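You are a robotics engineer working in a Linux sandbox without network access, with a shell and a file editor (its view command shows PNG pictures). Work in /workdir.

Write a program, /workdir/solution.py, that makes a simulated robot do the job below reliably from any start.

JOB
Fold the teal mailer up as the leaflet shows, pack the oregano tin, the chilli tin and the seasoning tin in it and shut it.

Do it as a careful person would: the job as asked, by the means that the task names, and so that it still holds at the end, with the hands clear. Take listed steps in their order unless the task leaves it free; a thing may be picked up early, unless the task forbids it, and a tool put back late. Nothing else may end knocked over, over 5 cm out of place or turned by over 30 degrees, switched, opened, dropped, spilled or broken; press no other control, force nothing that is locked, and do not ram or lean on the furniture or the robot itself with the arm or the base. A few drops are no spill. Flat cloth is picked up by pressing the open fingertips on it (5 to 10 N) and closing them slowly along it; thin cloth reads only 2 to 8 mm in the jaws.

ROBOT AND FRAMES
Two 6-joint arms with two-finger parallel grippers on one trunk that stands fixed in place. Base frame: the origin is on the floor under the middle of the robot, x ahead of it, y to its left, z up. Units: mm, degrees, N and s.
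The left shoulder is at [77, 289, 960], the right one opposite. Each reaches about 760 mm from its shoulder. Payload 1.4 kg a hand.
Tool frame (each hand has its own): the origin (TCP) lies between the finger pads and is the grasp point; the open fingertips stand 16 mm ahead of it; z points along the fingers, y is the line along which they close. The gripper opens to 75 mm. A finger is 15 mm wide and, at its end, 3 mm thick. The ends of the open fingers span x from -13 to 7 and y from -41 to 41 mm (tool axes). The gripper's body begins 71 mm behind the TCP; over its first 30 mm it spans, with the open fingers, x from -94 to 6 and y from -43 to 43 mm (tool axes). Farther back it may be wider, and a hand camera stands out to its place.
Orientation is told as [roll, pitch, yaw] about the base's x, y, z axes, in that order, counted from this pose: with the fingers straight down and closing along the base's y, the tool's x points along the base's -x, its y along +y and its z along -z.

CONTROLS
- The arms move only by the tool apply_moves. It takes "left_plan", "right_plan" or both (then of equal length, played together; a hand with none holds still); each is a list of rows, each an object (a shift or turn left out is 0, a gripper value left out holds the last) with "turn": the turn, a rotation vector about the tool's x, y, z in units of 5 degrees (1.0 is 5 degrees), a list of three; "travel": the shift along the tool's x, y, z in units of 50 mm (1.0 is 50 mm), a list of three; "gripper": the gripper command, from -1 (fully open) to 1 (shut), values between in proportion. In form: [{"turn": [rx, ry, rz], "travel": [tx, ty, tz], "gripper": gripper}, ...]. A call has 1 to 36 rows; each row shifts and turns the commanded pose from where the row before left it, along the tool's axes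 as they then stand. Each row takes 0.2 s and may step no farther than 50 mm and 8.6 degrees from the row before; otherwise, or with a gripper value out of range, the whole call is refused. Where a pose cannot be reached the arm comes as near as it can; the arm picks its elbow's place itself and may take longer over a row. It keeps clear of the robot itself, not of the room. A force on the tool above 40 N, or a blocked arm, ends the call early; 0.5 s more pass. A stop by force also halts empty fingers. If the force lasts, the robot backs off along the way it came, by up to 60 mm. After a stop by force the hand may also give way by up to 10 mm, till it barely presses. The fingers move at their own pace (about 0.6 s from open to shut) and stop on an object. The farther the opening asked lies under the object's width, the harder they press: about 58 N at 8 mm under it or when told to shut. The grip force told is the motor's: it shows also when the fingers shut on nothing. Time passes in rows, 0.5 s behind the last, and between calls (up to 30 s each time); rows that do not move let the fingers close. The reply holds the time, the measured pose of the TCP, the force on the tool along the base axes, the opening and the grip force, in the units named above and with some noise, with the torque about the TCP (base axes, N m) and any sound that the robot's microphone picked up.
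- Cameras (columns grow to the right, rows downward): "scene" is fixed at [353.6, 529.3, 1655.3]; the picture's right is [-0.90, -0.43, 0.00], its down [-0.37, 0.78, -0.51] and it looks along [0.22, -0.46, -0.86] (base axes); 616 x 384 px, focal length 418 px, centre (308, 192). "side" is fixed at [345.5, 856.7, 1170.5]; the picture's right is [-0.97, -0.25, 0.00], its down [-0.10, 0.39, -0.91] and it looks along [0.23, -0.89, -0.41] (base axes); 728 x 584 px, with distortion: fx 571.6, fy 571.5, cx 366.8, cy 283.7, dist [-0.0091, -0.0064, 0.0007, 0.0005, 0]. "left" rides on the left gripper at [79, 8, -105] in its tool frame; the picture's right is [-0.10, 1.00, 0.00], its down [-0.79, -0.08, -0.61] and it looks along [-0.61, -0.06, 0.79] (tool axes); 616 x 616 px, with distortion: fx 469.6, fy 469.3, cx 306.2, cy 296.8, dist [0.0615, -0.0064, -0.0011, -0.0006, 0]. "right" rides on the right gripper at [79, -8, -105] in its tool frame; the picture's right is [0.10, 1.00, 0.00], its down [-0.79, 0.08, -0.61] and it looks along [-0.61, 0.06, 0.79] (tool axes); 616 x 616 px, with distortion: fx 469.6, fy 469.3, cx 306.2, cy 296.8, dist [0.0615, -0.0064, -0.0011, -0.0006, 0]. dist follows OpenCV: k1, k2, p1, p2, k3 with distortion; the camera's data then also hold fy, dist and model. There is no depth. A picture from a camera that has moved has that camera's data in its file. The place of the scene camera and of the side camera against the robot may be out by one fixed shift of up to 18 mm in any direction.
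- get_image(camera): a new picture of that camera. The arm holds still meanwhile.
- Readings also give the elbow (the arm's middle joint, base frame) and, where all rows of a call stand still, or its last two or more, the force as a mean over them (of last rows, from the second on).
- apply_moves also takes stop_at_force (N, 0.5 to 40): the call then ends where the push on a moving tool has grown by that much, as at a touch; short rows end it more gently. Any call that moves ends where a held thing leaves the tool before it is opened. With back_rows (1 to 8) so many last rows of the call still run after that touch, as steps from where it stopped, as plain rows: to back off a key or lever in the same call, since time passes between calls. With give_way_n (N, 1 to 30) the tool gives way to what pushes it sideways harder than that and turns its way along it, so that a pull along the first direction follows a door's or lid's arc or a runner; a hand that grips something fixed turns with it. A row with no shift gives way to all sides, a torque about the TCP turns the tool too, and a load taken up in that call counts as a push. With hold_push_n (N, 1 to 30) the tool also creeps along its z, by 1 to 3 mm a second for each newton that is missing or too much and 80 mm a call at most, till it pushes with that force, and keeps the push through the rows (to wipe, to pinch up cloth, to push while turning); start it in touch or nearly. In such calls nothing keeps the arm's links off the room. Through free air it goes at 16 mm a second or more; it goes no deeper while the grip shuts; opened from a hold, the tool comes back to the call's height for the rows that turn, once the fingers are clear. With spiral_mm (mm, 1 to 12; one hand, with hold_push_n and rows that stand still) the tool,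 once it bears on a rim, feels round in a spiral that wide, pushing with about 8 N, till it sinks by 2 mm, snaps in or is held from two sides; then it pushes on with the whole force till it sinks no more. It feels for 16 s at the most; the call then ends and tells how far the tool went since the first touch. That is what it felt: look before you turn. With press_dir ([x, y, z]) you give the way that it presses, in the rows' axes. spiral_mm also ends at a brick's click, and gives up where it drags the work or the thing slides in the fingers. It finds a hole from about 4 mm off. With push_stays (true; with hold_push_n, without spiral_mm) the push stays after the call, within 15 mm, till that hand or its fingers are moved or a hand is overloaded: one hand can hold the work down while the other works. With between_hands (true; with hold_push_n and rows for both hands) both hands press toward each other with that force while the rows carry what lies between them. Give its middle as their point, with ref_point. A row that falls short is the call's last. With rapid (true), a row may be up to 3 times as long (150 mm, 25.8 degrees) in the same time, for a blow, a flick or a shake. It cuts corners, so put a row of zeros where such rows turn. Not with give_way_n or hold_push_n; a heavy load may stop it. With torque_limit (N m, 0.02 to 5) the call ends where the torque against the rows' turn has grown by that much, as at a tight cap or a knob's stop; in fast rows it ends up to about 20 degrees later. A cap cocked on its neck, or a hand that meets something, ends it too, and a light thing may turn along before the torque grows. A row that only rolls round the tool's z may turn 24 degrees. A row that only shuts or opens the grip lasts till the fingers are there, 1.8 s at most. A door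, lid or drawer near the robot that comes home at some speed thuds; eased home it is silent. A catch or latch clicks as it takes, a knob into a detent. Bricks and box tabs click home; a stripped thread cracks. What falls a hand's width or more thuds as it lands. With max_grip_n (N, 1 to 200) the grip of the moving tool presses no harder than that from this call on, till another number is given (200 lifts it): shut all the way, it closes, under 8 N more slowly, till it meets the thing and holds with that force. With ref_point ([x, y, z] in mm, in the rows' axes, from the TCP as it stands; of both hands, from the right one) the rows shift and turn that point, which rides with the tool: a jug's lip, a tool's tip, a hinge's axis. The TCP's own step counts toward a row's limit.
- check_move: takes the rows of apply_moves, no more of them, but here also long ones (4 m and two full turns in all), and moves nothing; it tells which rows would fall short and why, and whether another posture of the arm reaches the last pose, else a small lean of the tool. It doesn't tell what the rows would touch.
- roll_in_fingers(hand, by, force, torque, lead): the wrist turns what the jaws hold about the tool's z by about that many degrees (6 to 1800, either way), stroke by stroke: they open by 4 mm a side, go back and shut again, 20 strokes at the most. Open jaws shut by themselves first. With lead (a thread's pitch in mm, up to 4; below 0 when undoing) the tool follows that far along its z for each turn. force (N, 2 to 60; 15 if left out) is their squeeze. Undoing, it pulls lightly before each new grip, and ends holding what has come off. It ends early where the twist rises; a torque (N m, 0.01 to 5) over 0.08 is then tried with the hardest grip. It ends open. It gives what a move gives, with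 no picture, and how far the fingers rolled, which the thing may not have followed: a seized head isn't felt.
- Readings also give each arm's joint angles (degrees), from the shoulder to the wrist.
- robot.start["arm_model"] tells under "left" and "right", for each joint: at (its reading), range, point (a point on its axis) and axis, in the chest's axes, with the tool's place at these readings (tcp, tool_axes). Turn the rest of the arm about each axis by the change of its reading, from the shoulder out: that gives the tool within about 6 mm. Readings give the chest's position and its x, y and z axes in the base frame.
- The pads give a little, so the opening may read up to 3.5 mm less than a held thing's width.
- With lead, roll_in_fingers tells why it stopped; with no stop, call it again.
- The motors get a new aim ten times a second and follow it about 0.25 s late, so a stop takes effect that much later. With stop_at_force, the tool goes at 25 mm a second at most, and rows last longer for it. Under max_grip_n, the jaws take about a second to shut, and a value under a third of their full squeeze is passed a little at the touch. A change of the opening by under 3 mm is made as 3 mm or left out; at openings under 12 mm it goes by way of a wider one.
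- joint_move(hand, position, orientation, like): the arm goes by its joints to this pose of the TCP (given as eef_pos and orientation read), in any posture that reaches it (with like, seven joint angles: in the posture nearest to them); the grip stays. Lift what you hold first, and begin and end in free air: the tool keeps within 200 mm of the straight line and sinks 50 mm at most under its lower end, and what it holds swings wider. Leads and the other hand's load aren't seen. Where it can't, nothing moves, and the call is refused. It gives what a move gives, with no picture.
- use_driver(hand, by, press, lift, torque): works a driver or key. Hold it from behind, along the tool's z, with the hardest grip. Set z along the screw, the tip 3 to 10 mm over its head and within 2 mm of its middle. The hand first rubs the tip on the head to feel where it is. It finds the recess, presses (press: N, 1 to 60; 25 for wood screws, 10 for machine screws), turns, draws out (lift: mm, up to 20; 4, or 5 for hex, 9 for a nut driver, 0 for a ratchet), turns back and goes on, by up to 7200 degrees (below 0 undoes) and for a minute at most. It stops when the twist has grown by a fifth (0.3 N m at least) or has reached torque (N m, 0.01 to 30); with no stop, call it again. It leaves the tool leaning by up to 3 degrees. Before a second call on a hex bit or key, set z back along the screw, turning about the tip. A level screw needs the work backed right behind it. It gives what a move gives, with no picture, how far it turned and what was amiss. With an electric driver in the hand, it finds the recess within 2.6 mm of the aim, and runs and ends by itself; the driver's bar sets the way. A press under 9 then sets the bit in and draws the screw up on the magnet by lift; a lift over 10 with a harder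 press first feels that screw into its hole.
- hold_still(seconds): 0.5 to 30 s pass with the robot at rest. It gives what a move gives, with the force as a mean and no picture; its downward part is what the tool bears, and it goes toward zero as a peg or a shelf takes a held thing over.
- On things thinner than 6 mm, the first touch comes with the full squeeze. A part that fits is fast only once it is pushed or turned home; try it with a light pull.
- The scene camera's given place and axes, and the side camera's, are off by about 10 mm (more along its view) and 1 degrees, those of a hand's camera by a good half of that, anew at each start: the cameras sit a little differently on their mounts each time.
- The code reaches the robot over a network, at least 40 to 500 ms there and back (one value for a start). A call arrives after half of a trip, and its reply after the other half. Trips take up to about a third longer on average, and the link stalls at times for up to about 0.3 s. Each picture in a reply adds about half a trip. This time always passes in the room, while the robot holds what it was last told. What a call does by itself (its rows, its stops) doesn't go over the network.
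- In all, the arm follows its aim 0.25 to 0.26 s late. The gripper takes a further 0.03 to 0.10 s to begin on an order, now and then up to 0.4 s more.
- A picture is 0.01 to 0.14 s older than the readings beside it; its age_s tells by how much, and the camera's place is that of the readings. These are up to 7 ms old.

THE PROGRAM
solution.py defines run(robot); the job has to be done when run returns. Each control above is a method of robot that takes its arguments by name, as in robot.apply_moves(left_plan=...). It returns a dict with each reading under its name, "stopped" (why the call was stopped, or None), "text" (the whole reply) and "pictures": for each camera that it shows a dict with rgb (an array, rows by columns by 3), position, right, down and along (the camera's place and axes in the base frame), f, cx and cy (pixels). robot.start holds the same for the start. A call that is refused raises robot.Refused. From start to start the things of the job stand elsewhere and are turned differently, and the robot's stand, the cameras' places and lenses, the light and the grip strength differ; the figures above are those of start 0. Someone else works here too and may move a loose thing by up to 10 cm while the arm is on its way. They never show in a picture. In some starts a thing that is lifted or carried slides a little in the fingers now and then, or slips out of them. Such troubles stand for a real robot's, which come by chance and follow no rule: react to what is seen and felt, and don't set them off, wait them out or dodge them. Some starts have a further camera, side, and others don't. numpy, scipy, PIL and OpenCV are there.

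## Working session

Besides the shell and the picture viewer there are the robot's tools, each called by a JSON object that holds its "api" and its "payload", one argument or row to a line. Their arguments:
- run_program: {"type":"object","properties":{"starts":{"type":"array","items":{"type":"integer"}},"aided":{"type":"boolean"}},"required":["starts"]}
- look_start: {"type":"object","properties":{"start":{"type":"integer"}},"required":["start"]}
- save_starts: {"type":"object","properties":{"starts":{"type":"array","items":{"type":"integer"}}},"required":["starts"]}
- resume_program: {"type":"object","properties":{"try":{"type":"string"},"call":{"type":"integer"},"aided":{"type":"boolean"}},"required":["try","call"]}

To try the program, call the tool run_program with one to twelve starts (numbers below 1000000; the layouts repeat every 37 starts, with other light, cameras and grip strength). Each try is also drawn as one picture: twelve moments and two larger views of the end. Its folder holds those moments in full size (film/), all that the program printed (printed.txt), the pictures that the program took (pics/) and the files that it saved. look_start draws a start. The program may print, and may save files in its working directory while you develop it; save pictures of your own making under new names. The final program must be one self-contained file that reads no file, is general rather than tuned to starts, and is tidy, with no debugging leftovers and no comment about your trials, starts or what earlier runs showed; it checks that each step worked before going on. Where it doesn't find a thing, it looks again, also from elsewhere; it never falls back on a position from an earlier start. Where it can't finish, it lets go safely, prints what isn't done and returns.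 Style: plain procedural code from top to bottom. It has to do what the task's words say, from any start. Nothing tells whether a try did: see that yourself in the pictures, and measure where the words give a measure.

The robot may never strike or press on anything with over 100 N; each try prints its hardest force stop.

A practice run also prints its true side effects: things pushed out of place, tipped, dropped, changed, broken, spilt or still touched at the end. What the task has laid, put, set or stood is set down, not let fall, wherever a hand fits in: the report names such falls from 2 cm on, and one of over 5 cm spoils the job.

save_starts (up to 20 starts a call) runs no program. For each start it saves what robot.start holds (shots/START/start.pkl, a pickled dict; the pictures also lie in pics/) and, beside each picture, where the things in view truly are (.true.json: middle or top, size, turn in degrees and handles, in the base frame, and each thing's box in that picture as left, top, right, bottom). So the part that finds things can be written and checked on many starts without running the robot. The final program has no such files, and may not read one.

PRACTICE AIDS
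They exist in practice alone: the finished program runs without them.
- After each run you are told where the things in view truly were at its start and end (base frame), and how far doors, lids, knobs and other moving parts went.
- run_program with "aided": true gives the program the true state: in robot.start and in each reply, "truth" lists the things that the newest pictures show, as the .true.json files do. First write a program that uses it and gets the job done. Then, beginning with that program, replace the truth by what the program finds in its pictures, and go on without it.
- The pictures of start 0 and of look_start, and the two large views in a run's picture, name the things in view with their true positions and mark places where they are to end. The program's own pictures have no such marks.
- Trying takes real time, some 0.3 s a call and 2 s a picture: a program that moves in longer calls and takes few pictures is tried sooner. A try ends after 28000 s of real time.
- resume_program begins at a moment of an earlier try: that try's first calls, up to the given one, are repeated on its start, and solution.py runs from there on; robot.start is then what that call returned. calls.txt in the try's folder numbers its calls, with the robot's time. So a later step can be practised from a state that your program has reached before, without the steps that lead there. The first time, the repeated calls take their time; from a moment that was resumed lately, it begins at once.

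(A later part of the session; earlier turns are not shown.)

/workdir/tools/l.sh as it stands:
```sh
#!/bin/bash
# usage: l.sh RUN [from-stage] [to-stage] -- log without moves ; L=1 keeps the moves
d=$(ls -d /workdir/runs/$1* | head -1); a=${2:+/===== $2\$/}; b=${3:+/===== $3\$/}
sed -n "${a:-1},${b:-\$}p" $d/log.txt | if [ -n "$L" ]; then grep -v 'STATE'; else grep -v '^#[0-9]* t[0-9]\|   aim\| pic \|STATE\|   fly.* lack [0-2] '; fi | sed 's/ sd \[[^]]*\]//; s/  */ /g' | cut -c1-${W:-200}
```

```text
truly, parts that move: teal mailer front wall turns from 90 (shut) to 0 (open) degrees: 0 at the start, 0 to 146.9 on the way, 89.2 at the end; teal mailer right front ear turns from 90 (shut) to 0 (open) degrees: -0 at the start, -27.9 to 146.7 on the way, 89.5 at the end; teal mailer right outer wall turns from 90 (shut) to 0 (open) degrees: -0 at the start, -0 to 90.4 on the way, 89.6 at the end; teal mailer right wall top turns from 90 (shut) to 0 (open) degrees: 0 at the start, 0 to 97 on the way, 84.1 at the end; teal mailer left front ear turns from 90 (shut) to 0 (open) degrees: -0 at the start, -27.9 to 159.4 on the way, 89.5 at the end; teal mailer right inner wall turns from 90 (shut) to 0 (open) degrees: 0 at the start, 0 to 110.8 on the way, 95.2 at the end; teal mailer left outer wall turns from 90 (shut) to 0 (open) degrees: -0 at the start, -0 to 90.4 on the way, 89.6 at the end; teal mailer back wall turns from 90 (shut) to 0 (open) degrees: -0 at the start, -0 to 144.8 on the way, 91.2 at the end
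The mailer is folded, packed and shut.
M[376  -6 741] y-61 t0 back~91 beL=90 beR=90 feL~90 feR=90 front=89 inL~94 inR=95 lid~91 outL~90 outR=90 topL=86 topR=84 tuck=88 wL~89 wR=89

start 34: the program ran to its end; ended at 1673 s after 713 calls; force stops 0; side effects: none; picture: runs/067_start34/film.png
truly, at the start (base frame, mm): teal mailer middle [375.0, 304.0, 741.0], turned -106.0 degrees; oregano tin middle [444.0, -50.0, 753.0], turned -145.0 degrees; teal mailer inside top [379.0, 302.0, 743.0], turned -106.0 degrees; chilli tin middle [481.0, -118.0, 753.0], turned -162.0 degrees; seasoning tin middle [518.0, -187.0, 753.0], turned -148.0 degrees; teal mailer right front ear middle [256.0, 211.0, 741.0], turned to -0.0 degrees (shut 90.0, open 0.0); teal mailer front wall middle [288.0, 328.0, 741.0], turned to 0.0 degrees (shut 90.0, open 0.0); teal mailer right outer wall middle [340.0, 178.0, 741.0], turned to -0.0 degrees (shut 90.0, open 0.0); teal mailer right wall top middle [330.0, 145.0, 741.0], turned to 0.0 degrees (shut 90.0, open 0.0); teal mailer right inner wall middle [321.0, 112.0, 741.0], turned to 0.0 degrees (shut 90.0, open 0.0); teal mailer right back ear middle [428.0, 163.0, 741.0], turned to 0.0 degrees (shut 90.0, open 0.0); teal mailer back wall middle [462.0, 279.0, 741.0], turned to -0.0 degrees (shut 90.0, open 0.0); teal mailer left front ear middle [322.0, 444.0, 741.0], turned to -0.0 degrees (shut 90.0, open 0.0); teal mailer left outer wall middle [410.0, 429.0, 741.0], turned to -0.0 degrees (shut 90.0, open 0.0); teal mailer right lid wing middle [518.0, 148.0, 741.0], turned to 0.0 degrees (shut 90.0, open 0.0); teal mailer left back ear middle [494.0, 396.0, 741.0], turned to 0.0 degrees (shut 90.0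, open 0.0)
truly, at the end (base frame, mm): teal mailer middle [394.0, 136.0, 741.0], turned -66.0 degrees; oregano tin middle [388.0, 186.0, 752.0], turned -156.0 degrees; teal mailer inside top [398.0, 138.0, 743.0], turned -66.0 degrees; chilli tin middle [425.0, 101.0, 752.0], turned -163.0 degrees; seasoning tin middle [376.0, 129.0, 752.0], turned -135.0 degrees; teal mailer left wall top middle [355.0, 223.0, 805.0], turned to 87.0 degrees (shut 90.0, open 0.0); teal mailer left back ear middle [384.0, 236.0, 771.0], turned to 89.5 degrees (shut 90.0, open 0.0); teal mailer left outer wall middle [353.0, 226.0, 773.0], turned to 89.6 degrees (shut 90.0, open 0.0); teal mailer left inner wall middle [356.0, 220.0, 774.0], turned to 92.3 degrees (shut 90.0, open 0.0); teal mailer left lid wing middle [359.0, 216.0, 779.0], turned to 89.6 degrees (shut 90.0, open 0.0); teal mailer left front ear middle [325.0, 209.0, 772.0], turned to 89.5 degrees (shut 90.0, open 0.0); teal mailer lid middle [394.0, 137.0, 802.0], turned to 91.1 degrees (shut 90.0, open 0.0); teal mailer back wall middle [447.0, 161.0, 773.0], turned to 91.2 degrees (shut 90.0, open 0.0); narrow packing tray middle [482.0, -120.0, 745.0], turned -152.0 degrees; teal mailer tuck flap middle [343.0, 113.0, 772.0], turned to 88.4 degrees (shut 90.0, open 0.0); teal mailer front wall middle [340.0, 112.0, 773.0], turned to 89.2 degrees (shut 90.0, open 0.0)
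truly, parts that move: teal mailer right front ear turns from 90 (shut) to 0 (open) degrees: -0 at the start, -26.1 to 158.8 on the way, 89.5 at the end; teal mailer front wall turns from 90 (shut) to 0 (open) degrees: 0 at the start, 0 to 145.8 on the way, 89.2 at the end; teal mailer right outer wall turns from 90 (shut) to 0 (open) degrees: -0 at the start, -0 to 90.5 on the way, 89.6 at the end; teal mailer right wall top turns from 90 (shut) to 0 (open) degrees: 0 at the start, -0.4 to 98.2 on the way, 84.4 at the end; teal mailer right inner wall turns from 90 (shut) to 0 (open) degrees: 0 at the start, -0.3 to 111 on the way, 94.9 at the end; teal mailer right back ear turns from 90 (shut) to 0 (open) degrees: 0 at the start, -21.8 to 143.3 on the way, 89.5 at the end; teal mailer back wall turns from 90 (shut) to 0 (open) degrees: -0 at the start, -0 to 144.2 on the way, 91.2 at the end; teal mailer left front ear turns from 90 (shut) to 0 (open) degrees: -0 at the start, -26.1 to 160.1 on the way, 89.5 at the end
The mailer is folded, packed and shut.
M[394 136 741] y-66 t0 back=91 beL=90 beR~90 feL=90 feR~90 front=89 inL=92 inR~95 lid=91 outL=90 outR~90 topL=87 topR~84 tuck=88 wL=90 wR~89

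start 50: the program ran to its end; ended at 1604 s after 708 calls; force stops 0; side effects: none; picture: runs/067_start50/film.png
truly, at the start (base frame, mm): teal mailer middle [402.0, 106.0, 741.0], turned -124.0 degrees; oregano tin middle [421.0, -212.0, 753.0], turned -76.0 degrees; teal mailer inside top [406.0, 103.0, 743.0], turned -124.0 degrees; chilli tin middle [498.0, -203.0, 753.0], turned -93.0 degrees; seasoning tin middle [576.0, -194.0, 753.0], turned -79.0 degrees; teal mailer front wall middle [328.0, 156.0, 741.0], turned to 0.0 degrees (shut 90.0, open 0.0); teal mailer right front ear middle [260.0, 56.0, 741.0], turned to -0.0 degrees (shut 90.0, open 0.0); teal mailer right outer wall middle [329.0, -2.0, 741.0], turned to -0.0 degrees (shut 90.0, open 0.0); teal mailer right inner wall middle [290.0, -59.0, 741.0], turned to 0.0 degrees (shut 90.0, open 0.0); narrow packing tray middle [498.0, -203.0, 745.0], turned -83.0 degrees; teal mailer right wall top middle [309.0, -31.0, 741.0], turned to 0.0 degrees (shut 90.0, open 0.0); teal mailer right back ear middle [408.0, -45.0, 741.0], turned to 0.0 degrees (shut 90.0, open 0.0); teal mailer right lid wing middle [489.0, -87.0, 741.0], turned to 0.0 degrees (shut 90.0, open 0.0); teal mailer back wall middle [477.0, 54.0, 741.0], turned to -0.0 degrees (shut 90.0, open 0.0); teal mailer left front ear middle [397.0, 256.0, 741.0], turned to -0.0 degrees (shut 90.0, open 0.0); teal mailer left outer wall middle [476.0, 213.0, 741.0], turned to -0.0 degrees (shut 90.0, open 0.0)
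truly, at the end (base frame, mm): teal mailer middle [402.0, 104.0, 741.0], turned -60.0 degrees; oregano tin middle [395.0, 155.0, 752.0], turned -58.0 degrees; teal mailer inside top [405.0, 106.0, 743.0], turned -60.0 degrees; chilli tin middle [441.0, 75.0, 752.0], turned -76.0 degrees; seasoning tin middle [392.0, 96.0, 752.0], turned -61.0 degrees; teal mailer left wall top middle [354.0, 187.0, 805.0], turned to 90.2 degrees (shut 90.0, open 0.0); teal mailer left back ear middle [382.0, 203.0, 771.0], turned to 89.5 degrees (shut 90.0, open 0.0); teal mailer left outer wall middle [353.0, 190.0, 773.0], turned to 89.6 degrees (shut 90.0, open 0.0); narrow packing tray middle [498.0, -203.0, 745.0], turned -83.0 degrees; teal mailer left inner wall middle [356.0, 183.0, 773.0], turned to 89.2 degrees (shut 90.0, open 0.0); teal mailer left lid wing middle [359.0, 180.0, 779.0], turned to 89.6 degrees (shut 90.0, open 0.0); teal mailer left front ear middle [326.0, 170.0, 772.0], turned to 89.5 degrees (shut 90.0, open 0.0); letter p block middle [532.0, 683.0, 753.0], turned -98.0 degrees; letter r block middle [594.0, 655.0, 753.0], turned -176.0 degrees; letter z block middle [532.0, 747.0, 753.0], turned -170.0 degrees; teal mailer lid middle [402.0, 104.0, 802.0], turned to 91.1 degrees (shut 90.0, open 0.0)
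truly, parts that move: teal mailer front wall turns from 90 (shut) to 0 (open) degrees: 0 at the start, 0 to 145.4 on the way, 89.2 at the end; teal mailer right front ear turns from 90 (shut) to 0 (open) degrees: -0 at the start, -25.2 to 153.2 on the way, 89.5 at the end; teal mailer right outer wall turns from 90 (shut) to 0 (open) degrees: -0 at the start, -0 to 90.5 on the way, 89.6 at the end; teal mailer right inner wall turns from 90 (shut) to 0 (open) degrees: 0 at the start, 0 to 111.4 on the way, 97.3 at the end; teal mailer right wall top turns from 90 (shut) to 0 (open) degrees: 0 at the start, 0 to 98.5 on the way, 82 at the end; teal mailer right back ear turns from 90 (shut) to 0 (open) degrees: 0 at the start, -27 to 145.2 on the way, 89.5 at the end; teal mailer right lid wing turns from 90 (shut) to 0 (open) degrees: 0 at the start, 0 to 151.4 on the way, 89.1 at the end; teal mailer back wall turns from 90 (shut) to 0 (open) degrees: -0 at the start, -0 to 146 on the way, 91.2 at the end
The mailer is folded, packed and shut.
M[402 104 741] y-60 t0 back~91 beL=90 beR~90 feL=90 feR~90 front~89 inL=89 inR~97 lid=91 outL=90 outR~90 topL=90 topR~82 tuck~88 wL=90 wR~89

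start 52: the program ran to its end; ended at 1495 s after 648 calls; force stops 0; side effects: none; picture: runs/067_start52/film.png
truly, at the start (base frame, mm): teal mailer middle [436.0, 163.0, 741.0], turned -67.0 degrees; oregano tin middle [488.0, -137.0, 753.0], turned 179.0 degrees; teal mailer inside top [439.0, 165.0, 743.0], turned -67.0 degrees; chilli tin middle [477.0, -214.0, 753.0], turned 162.0 degrees; seasoning tin middle [466.0, -291.0, 753.0], turned 176.0 degrees; teal mailer front wall middle [352.0, 128.0, 741.0], turned to 0.0 degrees (shut 90.0, open 0.0); teal mailer right front ear middle [400.0, 17.0, 741.0], turned to -0.0 degrees (shut 90.0, open 0.0); teal mailer left front ear middle [307.0, 241.0, 741.0], turned to -0.0 degrees (shut 90.0, open 0.0); teal mailer right outer wall middle [486.0, 43.0, 741.0], turned to -0.0 degrees (shut 90.0, open 0.0); teal mailer left outer wall middle [386.0, 283.0, 741.0], turned to -0.0 degrees (shut 90.0, open 0.0); teal mailer right wall top middle [499.0, 11.0, 741.0], turned to 0.0 degrees (shut 90.0, open 0.0); teal mailer back wall middle [519.0, 198.0, 741.0], turned to -0.0 degrees (shut 90.0, open 0.0); teal mailer left wall top middle [372.0, 315.0, 741.0], turned to 0.0 degrees (shut 90.0, open 0.0); teal mailer right inner wall middle [512.0, -21.0, 741.0], turned to 0.0 degrees (shut 90.0, open 0.0); teal mailer right back ear middle [565.0, 86.0, 741.0], turned to 0.0 degrees (shut 90.0, open 0.0); teal mailer left inner wall middle [359.0, 347.0, 741.0], turned to 0.0 degrees (shut 90.0, open 0.0)
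truly, at the end (base frame, mm): teal mailer middle [403.0, 36.0, 741.0], turned -64.0 degrees; oregano tin middle [396.0, 83.0, 752.0], turned -176.0 degrees; teal mailer inside top [407.0, 38.0, 743.0], turned -64.0 degrees; chilli tin middle [436.0, 4.0, 752.0], turned 175.0 degrees; seasoning tin middle [385.0, 23.0, 752.0], turned -157.0 degrees; narrow packing tray middle [476.0, -217.0, 745.0], turned 173.0 degrees; teal mailer left wall top middle [361.0, 122.0, 805.0], turned to 81.6 degrees (shut 90.0, open 0.0); teal mailer left back ear middle [390.0, 136.0, 771.0], turned to 89.5 degrees (shut 90.0, open 0.0); teal mailer right front ear middle [415.0, -64.0, 772.0], turned to 89.5 degrees (shut 90.0, open 0.0); teal mailer left outer wall middle [360.0, 125.0, 773.0], turned to 89.6 degrees (shut 90.0, open 0.0); teal mailer left inner wall middle [363.0, 118.0, 775.0], turned to 97.7 degrees (shut 90.0, open 0.0); teal mailer left lid wing middle [365.0, 115.0, 779.0], turned to 89.1 degrees (shut 90.0, open 0.0); teal mailer right wall top middle [445.0, -49.0, 805.0], turned to 84.2 degrees (shut 90.0, open 0.0); teal mailer left front ear middle [332.0, 107.0, 772.0], turned to 89.5 degrees (shut 90.0, open 0.0); teal mailer right outer wall middle [446.0, -52.0, 773.0], turned to 89.6 degrees (shut 90.0, open 0.0); teal mailer right inner wall middle [443.0, -46.0, 774.0], turned to 95.2 degrees (shut 90.0, open 0.0)
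truly, parts that move: teal mailer front wall turns from 90 (shut) to 0 (open) degrees: 0 at the start, 0 to 146.7 on the way, 89.2 at the end; teal mailer right front ear turns from 90 (shut) to 0 (open) degrees: -0 at the start, -27.9 to 154.8 on the way, 89.5 at the end; teal mailer left front ear turns from 90 (shut) to 0 (open) degrees: -0 at the start, -27.9 to 158 on the way, 89.5 at the end; teal mailer right outer wall turns from 90 (shut) to 0 (open) degrees: -0 at the start, -0 to 90.5 on the way, 89.6 at the end; teal mailer left outer wall turns from 90 (shut) to 0 (open) degrees: -0 at the start, -0 to 90.4 on the way, 89.6 at the end; teal mailer right wall top turns from 90 (shut) to 0 (open) degrees: 0 at the start, 0 to 97.6 on the way, 84.2 at the end; teal mailer back wall turns from 90 (shut) to 0 (open) degrees: -0 at the start, -0 to 145.6 on the way, 91.1 at the end; teal mailer left wall top turns from 90 (shut) to 0 (open) degrees: 0 at the start, 0 to 99.6 on the way, 81.6 at the end
The mailer is folded, packed and shut.
M[403  36 741] y-64 t0 back~91 beL=90 beR~90 feL=90 feR=90 front~89 inL=98 inR=95 lid~91 outL=90 outR=90 topL=82 topR=84 tuck~88 wL=89 wR~91

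start 57: the program ran to its end; ended at 1879 s after 758 calls; force stops 0; side effects: none; picture: runs/067_start57/film.png
truly, at the start (base frame, mm): teal mailer middle [327.0, 234.0, 741.0], turned -112.0 degrees; oregano tin middle [565.0, -231.0, 753.0], turned 38.0 degrees; teal mailer inside top [331.0, 233.0, 743.0], turned -112.0 degrees; chilli tin middle [525.0, -164.0, 753.0], turned 21.0 degrees; seasoning tin middle [485.0, -97.0, 753.0], turned 35.0 degrees; teal mailer right outer wall middle [278.0, 114.0, 741.0], turned to -0.0 degrees (shut 90.0, open 0.0); teal mailer right wall top middle [264.0, 81.0, 741.0], turned to 0.0 degrees (shut 90.0, open 0.0); teal mailer right back ear middle [364.0, 88.0, 741.0], turned to 0.0 degrees (shut 90.0, open 0.0); teal mailer right inner wall middle [251.0, 50.0, 741.0], turned to 0.0 degrees (shut 90.0, open 0.0); teal mailer right front ear middle [198.0, 156.0, 741.0], turned to -0.0 degrees (shut 90.0, open 0.0); teal mailer back wall middle [411.0, 200.0, 741.0], turned to -0.0 degrees (shut 90.0, open 0.0); teal mailer front wall middle [243.0, 268.0, 741.0], turned to 0.0 degrees (shut 90.0, open 0.0); teal mailer right lid wing middle [452.0, 64.0, 741.0], turned to 0.0 degrees (shut 90.0, open 0.0); teal mailer lid middle [493.0, 166.0, 741.0], turned to -0.0 degrees (shut 90.0, open 0.0); teal mailer left outer wall middle [376.0, 354.0, 741.0], turned to -0.0 degrees (shut 90.0, open 0.0); teal mailer left back ear middle [455.0, 312.0, 741.0], turned to 0.0 degrees (shut 90.0, open 0.0)
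truly, at the end (base frame, mm): teal mailer middle [384.0, 162.0, 741.0], turned -93.0 degrees; oregano tin middle [565.0, -232.0, 753.0], turned 39.0 degrees; teal mailer inside top [388.0, 162.0, 743.0], turned -93.0 degrees; chilli tin middle [525.0, -166.0, 753.0], turned 22.0 degrees; seasoning tin middle [484.0, -99.0, 753.0], turned 36.0 degrees; teal mailer left inner wall middle [394.0, 361.0, 742.0], turned to -0.0 degrees (shut 90.0, open 0.0); teal mailer left front ear middle [315.0, 281.0, 772.0], turned to -38.7 degrees (shut 90.0, open 0.0); teal mailer left wall top middle [392.0, 326.0, 742.0], turned to -0.0 degrees (shut 90.0, open 0.0); teal mailer left lid wing middle [468.0, 268.0, 861.0], turned to -0.0 degrees (shut 90.0, open 0.0); teal mailer left outer wall middle [390.0, 292.0, 742.0], turned to 0.1 degrees (shut 90.0, open 0.0); teal mailer left back ear middle [456.0, 279.0, 771.0], turned to -6.5 degrees (shut 90.0, open 0.0); teal mailer front wall middle [325.0, 165.0, 773.0], turned to 91.3 degrees (shut 90.0, open 0.0); teal mailer lid middle [462.0, 158.0, 860.0], turned to -2.9 degrees (shut 90.0, open 0.0); teal mailer tuck flap middle [478.0, 157.0, 944.0], turned to -0.7 degrees (shut 90.0, open 0.0); teal mailer back wall middle [447.0, 159.0, 773.0], turned to 82.2 degrees (shut 90.0, open 0.0); narrow packing tray middle [524.0, -166.0, 745.0], turned 32.0 degrees
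truly, parts that move: teal mailer right outer wall turns from 90 (shut) to 0 (open) degrees: -0 at the start, -0 to 90.6 on the way, 52 at the end; teal mailer right wall top turns from 90 (shut) to 0 (open) degrees: 0 at the start, -0.7 to 72 on the way, 38.8 at the end; teal mailer right back ear turns from 90 (shut) to 0 (open) degrees: 0 at the start, -8.7 to 145.6 on the way, 86 at the end; teal mailer right inner wall turns from 90 (shut) to 0 (open) degrees: 0 at the start, -0.6 to 118.1 on the way, 70.8 at the end; teal mailer right front ear turns from 90 (shut) to 0 (open) degrees: -0 at the start, -69.5 to 155.1 on the way, 92.9 at the end; teal mailer back wall turns from 90 (shut) to 0 (open) degrees: -0 at the start, -0 to 143.7 on the way, 82.2 at the end; teal mailer front wall turns from 90 (shut) to 0 (open) degrees: 0 at the start, 0 to 158.3 on the way, 91.3 at the end; teal mailer right lid wing turns from 90 (shut) to 0 (open) degrees: 0 at the start, 0 to 2.5 on the way, 1.2 at the end
Setback in raising the back wall: the back wall does not stand.
Setback in raising the back wall: the back wall does not stand.
Setback in raising the back wall: the back wall does not stand.
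Setback in rolling the right side wall over its ears: the right side wall does not lock.
Not done: rolling the right side wall over its ears, rolling the left side wall over its ears, packing the tins, folding in the right wing of the lid, folding in the left wing of the lid, bending the tuck flap, shutting the lid.
M[384 162 741] y-93 t0 back=82 beL=-6 beR~86 feL=-39 feR~93 front=91 inR~71 lid=-3 outR~52 topR~39

start 63: the program ran to its end; ended at 1893 s after 700 calls; force stops 0; side effects: none; picture: runs/067_start63/film.png
truly, at the start (base frame, mm): teal mailer middle [324.0, 221.0, 741.0], turned -110.0 degrees; oregano tin middle [255.0, -168.0, 753.0], turned -62.0 degrees; teal mailer inside top [328.0, 220.0, 743.0], turned -110.0 degrees; chilli tin middle [328.0, -140.0, 753.0], turned -79.0 degrees; seasoning tin middle [400.0, -112.0, 753.0], turned -65.0 degrees; teal mailer right outer wall middle [280.0, 99.0, 741.0], turned to -0.0 degrees (shut 90.0, open 0.0); teal mailer front wall middle [240.0, 252.0, 741.0], turned to 0.0 degrees (shut 90.0, open 0.0); teal mailer right wall top middle [268.0, 66.0, 741.0], turned to 0.0 degrees (shut 90.0, open 0.0); teal mailer back wall middle [410.0, 190.0, 741.0], turned to -0.0 degrees (shut 90.0, open 0.0); teal mailer right back ear middle [367.0, 77.0, 741.0], turned to 0.0 degrees (shut 90.0, open 0.0); teal mailer right inner wall middle [256.0, 34.0, 741.0], turned to 0.0 degrees (shut 90.0, open 0.0); teal mailer left outer wall middle [369.0, 343.0, 741.0], turned to -0.0 degrees (shut 90.0, open 0.0); teal mailer left front ear middle [282.0, 366.0, 741.0], turned to -0.0 degrees (shut 90.0, open 0.0); teal mailer right lid wing middle [456.0, 56.0, 741.0], turned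 to 0.0 degrees (shut 90.0, open 0.0); teal mailer lid middle [493.0, 160.0, 741.0], turned to -0.0 degrees (shut 90.0, open 0.0); teal mailer left back ear middle [450.0, 305.0, 741.0], turned to 0.0 degrees (shut 90.0, open 0.0)
truly, at the end (base frame, mm): teal mailer middle [385.0, 90.0, 741.0], turned -59.0 degrees; oregano tin middle [373.0, 138.0, 752.0], turned -132.0 degrees; teal mailer inside top [388.0, 92.0, 743.0], turned -59.0 degrees; chilli tin middle [422.0, 60.0, 752.0], turned -101.0 degrees; seasoning tin middle [370.0, 79.0, 752.0], turned -65.0 degrees; narrow packing tray middle [326.0, -140.0, 745.0], turned -69.0 degrees; teal mailer left wall top middle [336.0, 172.0, 805.0], turned to 85.2 degrees (shut 90.0, open 0.0); teal mailer left back ear middle [363.0, 188.0, 771.0], turned to 89.5 degrees (shut 90.0, open 0.0); teal mailer left outer wall middle [334.0, 175.0, 773.0], turned to 89.6 degrees (shut 90.0, open 0.0); teal mailer left inner wall middle [338.0, 169.0, 774.0], turned to 94.2 degrees (shut 90.0, open 0.0); teal mailer left lid wing middle [340.0, 166.0, 779.0], turned to 89.3 degrees (shut 90.0, open 0.0); teal mailer left front ear middle [307.0, 155.0, 772.0], turned to 89.5 degrees (shut 90.0, open 0.0); letter p block middle [482.0, 783.0, 753.0], turned -98.0 degrees; letter r block middle [544.0, 755.0, 753.0], turned -176.0 degrees; teal mailer back wall middle [435.0, 120.0, 773.0], turned to 91.1 degrees (shut 90.0, open 0.0); teal mailer lid middle [385.0, 91.0, 802.0], turned to 91.2 degrees (shut 90.0, open 0.0)
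truly, parts that move: teal mailer right outer wall turns from 90 (shut) to 0 (open) degrees: -0 at the start, -0.5 to 90.5 on the way, 89.6 at the end; teal mailer front wall turns from 90 (shut) to 0 (open) degrees: 0 at the start, 0 to 141.6 on the way, 89.2 at the end; teal mailer right wall top turns from 90 (shut) to 0 (open) degrees: 0 at the start, 0 to 98.8 on the way, 90.3 at the end; teal mailer back wall turns from 90 (shut) to 0 (open) degrees: -0 at the start, -0 to 145.6 on the way, 91.1 at the end; teal mailer right back ear turns from 90 (shut) to 0 (open) degrees: 0 at the start, -25.6 to 147.2 on the way, 89.5 at the end; teal mailer right inner wall turns from 90 (shut) to 0 (open) degrees: 0 at the start, 0 to 110.8 on the way, 89.1 at the end; teal mailer left outer wall turns from 90 (shut) to 0 (open) degrees: -0 at the start, -0 to 90.4 on the way, 89.6 at the end; teal mailer left front ear turns from 90 (shut) to 0 (open) degrees: -0 at the start, -14.1 to 159.1 on the way, 89.5 at the end
The mailer is folded, packed and shut.
M[385  90 741] y-59 t0 back=91 beL=90 beR~90 feL=90 feR~90 front~89 inL=94 inR~89 lid=91 outL=90 outR~90 topL=85 topR~90 tuck~88 wL=89 wR~89

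start 37: the program ran to its end; ended at 1436 s after 642 calls; force stops 0; side effects: none; picture: runs/067_start37/film.png
truly, at the start (base frame, mm): teal mailer middle [429.0, 158.0, 741.0], turned -112.0 degrees; oregano tin middle [667.0, -155.0, 753.0], turned 114.0 degrees; teal mailer inside top [433.0, 157.0, 743.0], turned -112.0 degrees; chilli tin middle [592.0, -178.0, 753.0], turned 97.0 degrees; seasoning tin middle [518.0, -201.0, 753.0], turned 111.0 degrees; teal mailer right front ear middle [302.0, 78.0, 741.0], turned to -0.0 degrees (shut 90.0, open 0.0); teal mailer front wall middle [346.0, 191.0, 741.0], turned to 0.0 degrees (shut 90.0, open 0.0); teal mailer right outer wall middle [382.0, 37.0, 741.0], turned to -0.0 degrees (shut 90.0, open 0.0); teal mailer right wall top middle [369.0, 5.0, 741.0], turned to 0.0 degrees (shut 90.0, open 0.0); teal mailer right inner wall middle [356.0, -27.0, 741.0], turned to 0.0 degrees (shut 90.0, open 0.0); teal mailer left front ear middle [391.0, 304.0, 741.0], turned to -0.0 degrees (shut 90.0, open 0.0); teal mailer right back ear middle [468.0, 13.0, 741.0], turned to 0.0 degrees (shut 90.0, open 0.0); teal mailer back wall middle [514.0, 125.0, 741.0], turned to -0.0 degrees (shut 90.0, open 0.0); teal mailer left outer wall middle [477.0, 279.0, 741.0], turned to -0.0 degrees (shut 90.0, open 0.0); teal mailer left wall top middle [490.0, 312.0, 741.0], turned to 0.0 degrees (shut 90.0, open 0.0); teal mailer left back ear middle [557.0, 238.0, 741.0], turned to 0.0 degrees (shut 90.0, open 0.0)
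truly, at the end (base frame, mm): teal mailer middle [387.0, 61.0, 741.0], turned -68.0 degrees; oregano tin middle [383.0, 111.0, 752.0], turned 123.0 degrees; teal mailer inside top [390.0, 63.0, 743.0], turned -68.0 degrees; chilli tin middle [420.0, 23.0, 752.0], turned 106.0 degrees; seasoning tin middle [372.0, 52.0, 752.0], turned 123.0 degrees; teal mailer left wall top middle [351.0, 149.0, 805.0], turned to 84.7 degrees (shut 90.0, open 0.0); teal mailer left back ear middle [380.0, 161.0, 771.0], turned to 89.5 degrees (shut 90.0, open 0.0); teal mailer left outer wall middle [349.0, 152.0, 773.0], turned to 89.6 degrees (shut 90.0, open 0.0); teal mailer left inner wall middle [352.0, 146.0, 774.0], turned to 94.6 degrees (shut 90.0, open 0.0); teal mailer left lid wing middle [354.0, 142.0, 779.0], turned to 89.1 degrees (shut 90.0, open 0.0); teal mailer left front ear middle [320.0, 137.0, 772.0], turned to 89.5 degrees (shut 90.0, open 0.0); teal mailer right front ear middle [392.0, -39.0, 772.0], turned to 89.5 degrees (shut 90.0, open 0.0); teal mailer right wall top middle [422.0, -27.0, 804.0], turned to 91.7 degrees (shut 90.0, open 0.0); narrow packing tray middle [592.0, -177.0, 745.0], turned 107.0 degrees; teal mailer right outer wall middle [424.0, -30.0, 773.0], turned to 89.6 degrees (shut 90.0, open 0.0); teal mailer right inner wall middle [421.0, -23.0, 773.0], turned to 87.7 degrees (shut 90.0, open 0.0)
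truly, parts that move: teal mailer right front ear turns from 90 (shut) to 0 (open) degrees: -0 at the start, -21.3 to 156.7 on the way, 89.5 at the end; teal mailer front wall turns from 90 (shut) to 0 (open) degrees: 0 at the start, 0 to 144 on the way, 89.3 at the end; teal mailer right outer wall turns from 90 (shut) to 0 (open) degrees: -0 at the start, -0 to 90.5 on the way, 89.6 at the end; teal mailer right wall top turns from 90 (shut) to 0 (open) degrees: 0 at the start, 0 to 98.6 on the way, 91.7 at the end; teal mailer right inner wall turns from 90 (shut) to 0 (open) degrees: 0 at the start, 0 to 108.4 on the way, 87.7 at the end; teal mailer left front ear turns from 90 (shut) to 0 (open) degrees: -0 at the start, -21.3 to 157.8 on the way, 89.5 at the end; teal mailer right back ear turns from 90 (shut) to 0 (open) degrees: 0 at the start, -27.5 to 144.5 on the way, 89.5 at the end; teal mailer back wall turns from 90 (shut) to 0 (open) degrees: -0 at the start, -0 to 146.2 on the way, 91.1 at the end
The mailer is folded, packed and shut.
M[387  61 741] y-68 t0 back~91 beL=90 beR~90 feL=90 feR=90 front~89 inL=95 inR=88 lid~91 outL=90 outR=90 topL=85 topR=92 tuck~88 wL=89 wR~89

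start 39: the program ran to its end; ended at 1574 s after 626 calls; force stops 0; side effects: none; picture: runs/067_start39/film.png
truly, at the start (base frame, mm): teal mailer middle [377.0, 175.0, 741.0], turned -46.0 degrees; oregano tin middle [477.0, -320.0, 753.0], turned -40.0 degrees; teal mailer inside top [380.0, 177.0, 743.0], turned -46.0 degrees; chilli tin middle [533.0, -267.0, 753.0], turned -57.0 degrees; seasoning tin middle [590.0, -213.0, 753.0], turned -43.0 degrees; teal mailer front wall middle [313.0, 111.0, 741.0], turned to 0.0 degrees (shut 90.0, open 0.0); teal mailer right front ear middle [398.0, 26.0, 741.0], turned to -0.0 degrees (shut 90.0, open 0.0); teal mailer right outer wall middle [468.0, 81.0, 741.0], turned to -0.0 degrees (shut 90.0, open 0.0); teal mailer left front ear middle [229.0, 199.0, 741.0], turned to -0.0 degrees (shut 90.0, open 0.0); teal mailer right wall top middle [492.0, 57.0, 741.0], turned to 0.0 degrees (shut 90.0, open 0.0); teal mailer left outer wall middle [286.0, 268.0, 741.0], turned to -0.0 degrees (shut 90.0, open 0.0); teal mailer back wall middle [442.0, 238.0, 741.0], turned to -0.0 degrees (shut 90.0, open 0.0); teal mailer right inner wall middle [516.0, 32.0, 741.0], turned to 0.0 degrees (shut 90.0, open 0.0); teal mailer right back ear middle [526.0, 150.0, 741.0], turned to 0.0 degrees (shut 90.0, open 0.0); teal mailer left wall top middle [262.0, 292.0, 741.0], turned to 0.0 degrees (shut 90.0, open 0.0); teal mailer left back ear middle [356.0, 324.0, 741.0], turned to 0.0 degrees (shut 90.0, open 0.0)
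truly, at the end (base frame, mm): teal mailer middle [394.0, 124.0, 741.0], turned -59.0 degrees; oregano tin middle [382.0, 172.0, 752.0], turned -5.0 degrees; teal mailer inside top [398.0, 126.0, 743.0], turned -59.0 degrees; chilli tin middle [433.0, 97.0, 752.0], turned -31.0 degrees; seasoning tin middle [381.0, 113.0, 752.0], turned -22.0 degrees; teal mailer left wall top middle [345.0, 205.0, 805.0], turned to 85.8 degrees (shut 90.0, open 0.0); teal mailer left back ear middle [373.0, 222.0, 771.0], turned to 89.5 degrees (shut 90.0, open 0.0); teal mailer left outer wall middle [344.0, 208.0, 773.0], turned to 89.6 degrees (shut 90.0, open 0.0); teal mailer left inner wall middle [347.0, 202.0, 774.0], turned to 93.6 degrees (shut 90.0, open 0.0); teal mailer left lid wing middle [350.0, 199.0, 779.0], turned to 90.3 degrees (shut 90.0, open 0.0); narrow packing tray middle [533.0, -267.0, 745.0], turned -47.0 degrees; letter p block middle [482.0, 683.0, 753.0], turned -98.0 degrees; teal mailer left front ear middle [317.0, 188.0, 772.0], turned to 89.5 degrees (shut 90.0, open 0.0); letter r block middle [544.0, 655.0, 753.0], turned -176.0 degrees; letter z block middle [482.0, 747.0, 753.0], turned -170.0 degrees; letter a block middle [544.0, 715.0, 753.0], turned 168.0 degrees
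truly, parts that move: teal mailer front wall turns from 90 (shut) to 0 (open) degrees: 0 at the start, 0 to 143.3 on the way, 89.2 at the end; teal mailer right front ear turns from 90 (shut) to 0 (open) degrees: -0 at the start, -19.3 to 170.3 on the way, 89.6 at the end; teal mailer right outer wall turns from 90 (shut) to 0 (open) degrees: -0 at the start, -0 to 90.7 on the way, 89.6 at the end; teal mailer left front ear turns from 90 (shut) to 0 (open) degrees: -0 at the start, -19.3 to 153.1 on the way, 89.5 at the end; teal mailer right wall top turns from 90 (shut) to 0 (open) degrees: 0 at the start, -0.2 to 97.6 on the way, 89 at the end; teal mailer left outer wall turns from 90 (shut) to 0 (open) degrees: -0 at the start, -0 to 90.4 on the way, 89.6 at the end; teal mailer back wall turns from 90 (shut) to 0 (open) degrees: -0 at the start, -0 to 146 on the way, 91.2 at the end; teal mailer right inner wall turns from 90 (shut) to 0 (open) degrees: 0 at the start, -0.1 to 111.9 on the way, 90.3 at the end
The mailer is folded, packed and shut.
M[394 124 741] y-59 t0 back~91 beL=90 beR~90 feL=90 feR~90 front~89 inL=94 inR~90 lid~91 outL=90 outR~90 topL=86 topR~89 tuck~88 wL=90 wR~89
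```

```bash
cd /workdir; W=210 tools/l.sh 067_start57 layout sideR | grep -v "^push\|^#.* look .*\] |" | head -70
```

```text
===== layout
at [ 322.5 234.7 -112.4] -132.0 goal [410. 180. -4.] best 18.7 edge 190.0
at [383.3 279. -77.9] -146.2 goal [410. 180. -4.] best 18.7 edge 190.0
at [347.7 216.3 -51.3] -82.0 goal [410. 180. -4.] best 18.7 edge 190.0
at [401.5 245.7 -27. ] -79.9 goal [410. 180. -4.] best 18.7 edge 190.0
at [380. 151.4 -15.3] -1.6 goal [410. 180. -4.] best 18.7 edge 190.0
at [394.9 180.1 -9.2] 8.3 goal [410. 180. -4.] best 18.7 edge 190.0
at [394.9 180.1 -9.2] 8.3 goal [425. 135. -11.] best 18.7 edge 190.0
OK layout #94 87s wait 181 cpu 21
===== back
#99 look 107/122 m140 [-3.1 2. -0.5] back=-0(0.6) lid=0(0.9) tuck=0(1.3) | M[399 181 741] y-9 t0 
prise 0 gap 0.2 M[399 181 741] y-9 t0 
#103 look 96/109 m134 [ 0.7 -0.5 -0. ] back=0(0.6) lid=8(0.9) tuck=2(0.9) | M[399 181 741] y-9 t0 lid=8
prise 1 gap 27.1 M[399 181 741] y-9 t0 lid=8
#107 look 68/104 m150 [ 0.2 -0.7 0.4] back=7(5.5) lid=14(6.0) tuck=6(4.0) | M[399 181 741] y-9 t0 back=10 lid=10
prise 2 gap 73.7 M[399 181 741] y-9 t0 back=10 lid=10
#114 look 314/368 m308 [ 2.1 -0.9 -0.1] back=36(0.5) lid=11(0.8) tuck=-0(0.9) | M[399 181 741] y-9 t0 back=36 lid=10
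 fly left size 110 lack 16 ends [32.9 56.8] ['hover', 'raise_back_wall', 'run']
 fly left size 110 lack 11 ends [36.2 30.8] ['survey', 'inspect', 'raise_back_wall']
#137 look 347/348 m440 [0.9 1.6 0.2] back=14(1.0) lid=4(1.7) tuck=2(1.8) back ear L=-7(2.8) back ear R=-2(1.3) | M[399 181 741] y-9 t0 back=12 lid~6
#139 look 135/181 m150 [-0.7 0.8 -0.1] back=12(0.7) lid=6(1.1) tuck=0(1.2) | M[399 181 741] y-9 t0 back=12 lid=6
prise 0 gap 66.0 M[399 181 741] y-9 t0 back=12 lid=6
#146 look 295/365 m321 [-0.1 -1.6 -0.2] back=37(0.5) lid=12(0.8) tuck=-0(0.8) | M[399 181 741] y-9 t0 back=37 lid=10
 fly left size 110 lack 18 ends [32.6 58. ] ['hover', 'raise_back_wall', 'run']
 fly left size 110 lack 11 ends [35.5 31. ] ['survey', 'inspect', 'raise_back_wall']
#169 look 343/344 m426 [0.7 1.1 0.3] back=14(1.0) lid=6(1.6) tuck=-0(1.6) back ear L=-6(3.2) back ear R=-1(1.2) | M[399 181 741] y-10 t0 back=13 lid~7
#171 look 145/182 m164 [-0.3 0.1 -0.3] back=13(0.9) lid=5(1.4) tuck=2(1.3) | M[399 181 741] y-10 t0 back=13 lid=7
prise 0 gap 69.8 M[399 181 741] y-10 t0 back=13 lid=7
#178 look 307/369 m331 [-0.2 -0.9 -0.1] back=37(0.5) lid=11(0.8) tuck=-1(0.9) | M[399 181 741] y-10 t0 back=37 lid=10
 fly left size 110 lack 19 ends [32.6 58. ] ['hover', 'raise_back_wall', 'run']
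 fly left size 110 lack 12 ends [34.9 31.4] ['survey', 'inspect', 'raise_back_wall']
#201 look 317/338 m281 [ 0.3 -0.5 0.2] back=13(1.1) lid=6(1.8) tuck=-0(1.8) back ear L=-3(2.2) back ear R=-0(1.1) | M[399 181 741] y-10 t0 back=12 lid~6
FAILED back GiveUp('the back wall does not stand') | M[399 181 741] y-10 t0 back=12 lid~6
===== back
#209 look 378/394 m162 [ 0.1 0.6 -0. ] front=-2(0.8) back=12(1.8) lid=5(5.2) tuck=-0(6.0) front ear R=-1(1.1) back ear R=-1(1.4) outer R=-2(1.7) top R=1(4.6) inner R=2(4.5) wing R=-1(4.6) front ear L=0(1.6) bac
#214 look 139/162 m164 [-1.2 0.7 -0.2] back=12(0.7) lid=7(1.0) tuck=1(1.3) | M[399 181 741] y-10 t0 back=13 lid=6
prise 0 gap 68.4 M[399 181 741] y-10 t0 back=13 lid=6
#221 look 318/372 m344 [-0.1 -0.7 -0.1] back=38(0.5) lid=11(0.7) tuck=-0(0.8) | M[399 181 741] y-10 t0 back=38 lid=10
 fly left size 110 lack 19 ends [32.5 58. ] ['hover', 'raise_back_wall', 'run']
 fly left size 110 lack 12 ends [34.6 30.4] ['survey', 'inspect', 'raise_back_wall']
#244 look 346/357 m448 [0.7 0.9 0.3] back=14(1.0) lid=5(1.7) tuck=1(1.7) back ear L=-4(3.2) back ear R=-2(1.1) | M[399 182 741] y-10 t0 back=13 lid~6
#246 look 142/166 m165 [-0.6 0.2 -0.2] back=13(0.8) lid=6(1.1) tuck=1(1.4) | M[399 182 741] y-10 t0 back=13 lid=6
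prise 0 gap 68.8 M[399 182 741] y-10 t0 back=13 lid=6
#253 look 316/371 m338 [-0.2 -1.3 -0.2] back=38(0.5) lid=11(0.8) tuck=-0(0.8) | M[399 182 741] y-10 t0 back=38 lid=10
 fly left size 110 lack 19 ends [32.3 58.9] ['hover', 'raise_back_wall', 'run']
 fly left size 110 lack 12 ends [34.3 30.4] ['survey', 'inspect', 'raise_back_wall']
#276 look 349/359 m436 [0.8 1.2 0.3] back=13(1.0) lid=5(1.7) tuck=1(1.7) back ear L=-5(3.0) back ear R=-2(1.1) | M[400 182 741] y-10 t0 back=12 lid~6
#278 look 145/170 m159 [-0.4 0.1 -0.2] back=11(0.7) lid=6(1.0) tuck=1(1.4) | M[400 182 741] y-10 t0 back=12 lid=6
prise 0 gap 64.3 M[400 182 741] y-10 t0 back=12 lid=6
#285 look 309/365 m345 [-0.1 -0.1 -0.1] back=37(0.5) lid=11(0.8) tuck=-0(0.8) | M[400 182 741] y-10 t0 back=38 lid=10
 fly left size 110 lack 19 ends [32.2 58.9] ['hover', 'raise_back_wall', 'run']
 fly left size 110 lack 13 ends [33.5 31.1] ['survey', 'inspect', 'raise_back_wall']
#308 look 312/337 m240 [ 0.4 -0.6 0.2] back=12(1.2) lid=4(1.9) tuck=1(1.8) back ear L=-4(2.2) back ear R=-2(1.1) | M[400 182 741] y-10 t0 back=10 lid~6
FAILED back GiveUp('the back wall does not stand') | M[400 182 741] y-10 t0 back=10 lid~6
===== back
#316 look 373/390 m143 [1. 1. 0.] front=-2(0.8) back=12(1.7) lid=4(5.4) tuck=1(6.0) front ear R=-1(1.1) back ear R=-2(1.3) outer R=-3(1.7) top R=2(4.6) inner R=3(4.6) wing R=-2(4.5) front ear L=0(1.6) back ear 
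#321 look 138/163 m143 [-1.6 0.3 -0.4] back=11(0.7) lid=7(1.0) tuck=1(1.3) | M[400 183 741] y-10 t0 back=12 lid=6
prise 0 gap 67.3 M[400 183 741] y-10 t0 back=12 lid=6
#328 look 303/374 m338 [-0.2 -0.6 -0.1] back=38(0.5) lid=10(0.8) tuck=-1(0.9) | M[400 183 741] y-10 t0 back=38 lid=10
 fly left size 110 lack 19 ends [31.9 59. ] ['hover', 'raise_back_wall', 'run']
 fly left size 110 lack 5 ends [32.7 43.1] ['survey', 'inspect', 'raise_back_wall']
#351 look 288/301 m427 [1.1 1. 0.3] back=12(1.2) lid=4(1.9) tuck=-0(1.7) back ear L=-4(2.7) back ear R=-3(1.2) | M[400 183 741] y-10 t0 back=10 lid~6
#353 look 141/169 m159 [-0.7 0.3 -0.2] back=9(0.8) lid=6(1.1) tuck=1(1.6) | M[400 183 741] y-10 t0 back=10 lid=6
prise 0 gap 55.1 M[400 183 741] y-10 t0 back=10 lid=6
#360 look 300/366 m342 [-0.4 -0.9 -0.2] back=37(0.5) lid=10(0.8) tuck=-1(0.9) | M[400 183 741] y-10 t0 back=36 lid=10
 fly left size 110 lack 16 ends [31.7 57.2] ['hover', 'raise_back_wall', 'run']
 fly left size 110 lack 5 ends [32.3 43.2] ['survey', 'inspect', 'raise_back_wall']
#383 look 291/303 m427 [1. 1. 0.3] back=11(1.1) lid=4(1.9) tuck=1(1.6) back ear L=-5(2.6) back ear R=-3(1.1) | M[400 183 741] y-10 t0 back=9 lid~6
#385 look 143/175 m155 [-0.9 0.7 -0.3] back=8(0.7) lid=6(1.0) tuck=2(1.4) | M[400 183 741] y-10 t0 back=9 lid=6
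prise 0 gap 52.7 M[400 183 741] y-10 t0 back=9 lid=6
```

```bash
cd /workdir; awk '/^#108 /,/^#122 /' runs/067_start57/log.txt | cut -c1-220; for r in runs/06[567]_start*; do echo $(basename $r) $(grep '^at ' $r/log.txt | tail -1 | cut -c1-30) $(grep "fly left.*'hover', 'raise_back_wall'" $r/log.txt | head -1 | cut -c1-52); done; grep -h "   fly" runs/067_start*/log.txt | grep -v "lack [0-2] " | sed 's/size [0-9]* //; s/ends \[[^]]*\]//' | awk '{l=$4; $4=""; k=$0; n[k]++; if(l>m[k])m[k]=l} END{for(k in n)print n[k],m[k],k}' | sort -rn
```

```text
#108 t276 L[-52.9 297.   75.3] F[ 3.  4. -1.] w0.0 g43 | M[399 181 741] y-9 t0 back=10 lid=10 
#109 t281 L[-15.7 134.  158.3] F[ 4.  5. -1.] w0.0 g43 R[-31.8 -26.4  -2.9] F[-0. -3. 21.] w0.0 g42 | M[399 181 741] y-9 t0 back=50 lid=25 tuck=2 
#110 t286 L[-16.2 198.9 105.7] F[-6. -8.  1.] w0.0 g43 R[-32.  -26.9  -3.3] F[ 0. -3. 20.] w0.0 g43 | M[399 181 741] y-9 t0 back=39 lid=11 
   fly left size 45 lack 0 ends [ 9.2 48.3] ['survey', 'inspect', 'raise_back_wall']
#111 t291 L[-87.5 166.8 206.7] F[0. 2. 2.] w0.0 g43 | M[399 181 741] y-9 t0 back=36 lid~11 
#113 t294 L[-35.4 177.2 226.3] F[-3. -3. -0.] w0.0 g43 | M[399 181 741] y-9 t0 back=36 lid=10 
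#114 look 314/368 m308 [ 2.1 -0.9 -0.1] sd [1.  1.2 0.2] back=36(0.5) lid=11(0.8) tuck=-0(0.9) | M[399 181 741] y-9 t0 back=36 lid=10
   fly left size 110 lack 16 ends [32.9 56.8] ['hover', 'raise_back_wall', 'run']
#115 t304 L[-68.3 205.9  18.1] F[-0.  1.  2.] w0.0 g43 | M[399 181 741] y-9 t0 back=3 lid=5 
#116 t305 L[-42.2 108.4  12.1] F[-6. -3.  2.] w0.0 g43 R[-34.7 -27.1  -4.2] F[ 0. -0. 19.] w0.0 g44 | M[399 181 741] y-9 t0 back=8 lid=6 
#117 t306 L[-47.5  90.9  38.4] F[ 4.  3. -4.] w0.0 g44 R[-34.  -25.4  -2.4] F[ 2. -2. 18.] w0.0 g43 | M[399 181 741] y-9 t0 back=12 lid=6 
   aim [-45.  102.4  28.5] f 4.0 lag -12.7 [ 2.6 10.4 -8.2]
#118 t308 L[-45.7  87.2  45.1] F[ 4.  4. -4.] w0.0 g44 R[-33.8 -24.9  -2.1] F[-0. -4. 20.] w0.0 g43 | M[399 181 741] y-9 t0 back=12 lid=6 
   aim [-45.   96.4  36.3] f 3.6 lag -11.0 [ 0.8  8.2 -7.3]
#119 t309 L[-46.   78.8  51.7] F[ 6.  4. -3.] w0.0 g43 R[-33.8 -24.9  -2.2] F[-1. -5. 19.] w0.0 g43 | M[399 181 741] y-9 t0 back=12 lid=6 
   aim [-45.   89.   42.8] f 3.3 lag -12.0 [ 1.1  9.3 -7.7]
#120 t310 L[-45.7  71.3  53. ] F[ 3.  3. -1.] w0.0 g43 R[-33.8 -24.9  -2.1] F[ 0. -5. 21.] w0.0 g43 | M[399 181 741] y-9 t0 back=12 lid=6 
   aim [-45.   80.6  47.8] f 2.9 lag -9.5 [ 0.7  8.5 -4.4]
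#121 t311 L[-45.1  63.5  53.4] F[ 3.  2. -1.] w0.0 g43 R[-33.8 -24.9  -2.2] F[-1. -4. 20.] w0.0 g43 | M[399 181 741] y-9 t0 back=12 lid=6 
   aim [-45.   71.4  51. ] f 2.5 lag -7.3 [ 0.1  7.1 -1.7]
#122 t312 L[-43.3  57.5  54.5] F[-3. -3.  2.] w0.0 g43 R[-33.9 -24.9  -2.2] F[ 2. -4. 20.] w0.0 g42 | M[399 181 741] y-9 t0 back=12 lid=6 
065_start18 at [375.2 232.4 -4.6] 6.7 fly left size 110 lack 10 ends [39.1 25. ] ['hove
065_start21 at [400.9 212.3 -3.6] 5.0 fly left size 110 lack 10 ends [38.4 10. ] ['hove
065_start22 at [450.3 60.2 -18. ] 9.6 fly left size 45 lack 0 ends [35.4 53.9] ['hover'
065_start23 at [397.8 130.8 172.7] -169.3
065_start24 at [403. 93.8 -12.9] 19.0 fly left size 45 lack 0 ends [32.2 41.4] ['hover'
065_start25 at [412.1 140.1 -13.1] 13.8 fly left size 45 lack 0 ends [34. 55.5] ['hover'
065_start26 at [386. 206.9 -6.1] 8.1 fly left size 110 lack 18 ends [30.8 35.9] ['hove
065_start27 at [393. 68.3 -16.4] 10.2 fly left size 45 lack 0 ends [35.1 10. ] ['hover'
065_start28 at [439.1 189.7 -4.3] 14.5 fly left size 110 lack 5 ends [30.5 35.9] ['hover
065_start29 at [400.3 194.2 -11.8] -10.0 fly left size 110 lack 13 ends [36.5 28.3] ['hove
065_start30 at [446.8 176.3 -1. ] 15.0 fly left size 45 lack 0 ends [30. 40.9] ['hover'
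065_start4 at [414. 96.2 -16.2] 16.4 fly left size 45 lack 0 ends [36.2 59.2] ['hover'
066_start1 at [403.5 64.6 -24.2] -5.0 fly left size 45 lack 0 ends [50.9 12.4] ['hover'
066_start10 at [405.6 225.3 -5.3] -11.0 fly left size 110 lack 15 ends [34.4 20. ] ['hove
066_start23 at [422.4 126.7 187.1] -165.0
066_start31 at [412.3 83.2 -14.8] 5.0 fly left size 110 lack 10 ends [33. -2.] ['hover'
066_start32 at [407. 121.1 -14.2] 15.0 fly left size 45 lack 0 ends [42.8 36.4] ['hover'
066_start33 at [414.6 137.1 -2.6] 19.0 fly left size 45 lack 1 ends [40. 42.4] ['hover'
066_start34 at [358.6 173.4 -9. ] -10.0
066_start35 at [414.2 169.1 -9.5] 5.0 fly left size 110 lack 7 ends [35.4 54.9] ['hover
066_start36 at [432.5 54.1 -14.7] 11.0 fly left size 45 lack 0 ends [35.8 55. ] ['hover'
066_start7 at [453.5 140. 14.5] -15.0 fly left size 45 lack 0 ends [61.1 16.6] ['hover'
067_start1 at [414.4 79.8 -17.9] 9.7 goa fly left size 45 lack 0 ends [46.2 56.1] ['hover'
067_start23 at [396.9 136.5 -17.3] 6.4 goa fly left size 45 lack 2 ends [42.9 34. ] ['hover'
067_start33 at [407.2 141.1 -11.2] 19.0 go fly left size 45 lack 3 ends [33.6 35.3] ['hover'
067_start34 at [377.8 157. -2.1] -10.3 g fly left size 110 lack 0 ends [39.8 8.2] ['hover
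067_start37 at [427.4 118.9 -13.5] 18.1 go fly left size 45 lack 0 ends [40.6 38.9] ['hover'
067_start39 at [407.7 169. -2.1] 12.0 go fly left size 110 lack 10 ends [35. 37.9] ['hove
067_start50 at [429.5 123.9 -6.7] 19.0 go fly left size 45 lack 0 ends [44.3 47. ] ['hover'
067_start52 at [415.7 83.8 -13.4] 19.0 go fly left size 45 lack 0 ends [30.2 54.2] ['hover'
067_start57 at [394.9 180.1 -9.2] 8.3 goa fly left size 110 lack 16 ends [32.9 56.8] ['hove
067_start63 at [393.1 200.8 -3.6] 9.9 goa fly left size 110 lack 14 ends [33.3 34.9] ['hove
15 15 fly left lack  ['survey', 'inspect', 'raise_back_wall']
13 19 fly left lack  ['hover', 'raise_back_wall', 'run']
```

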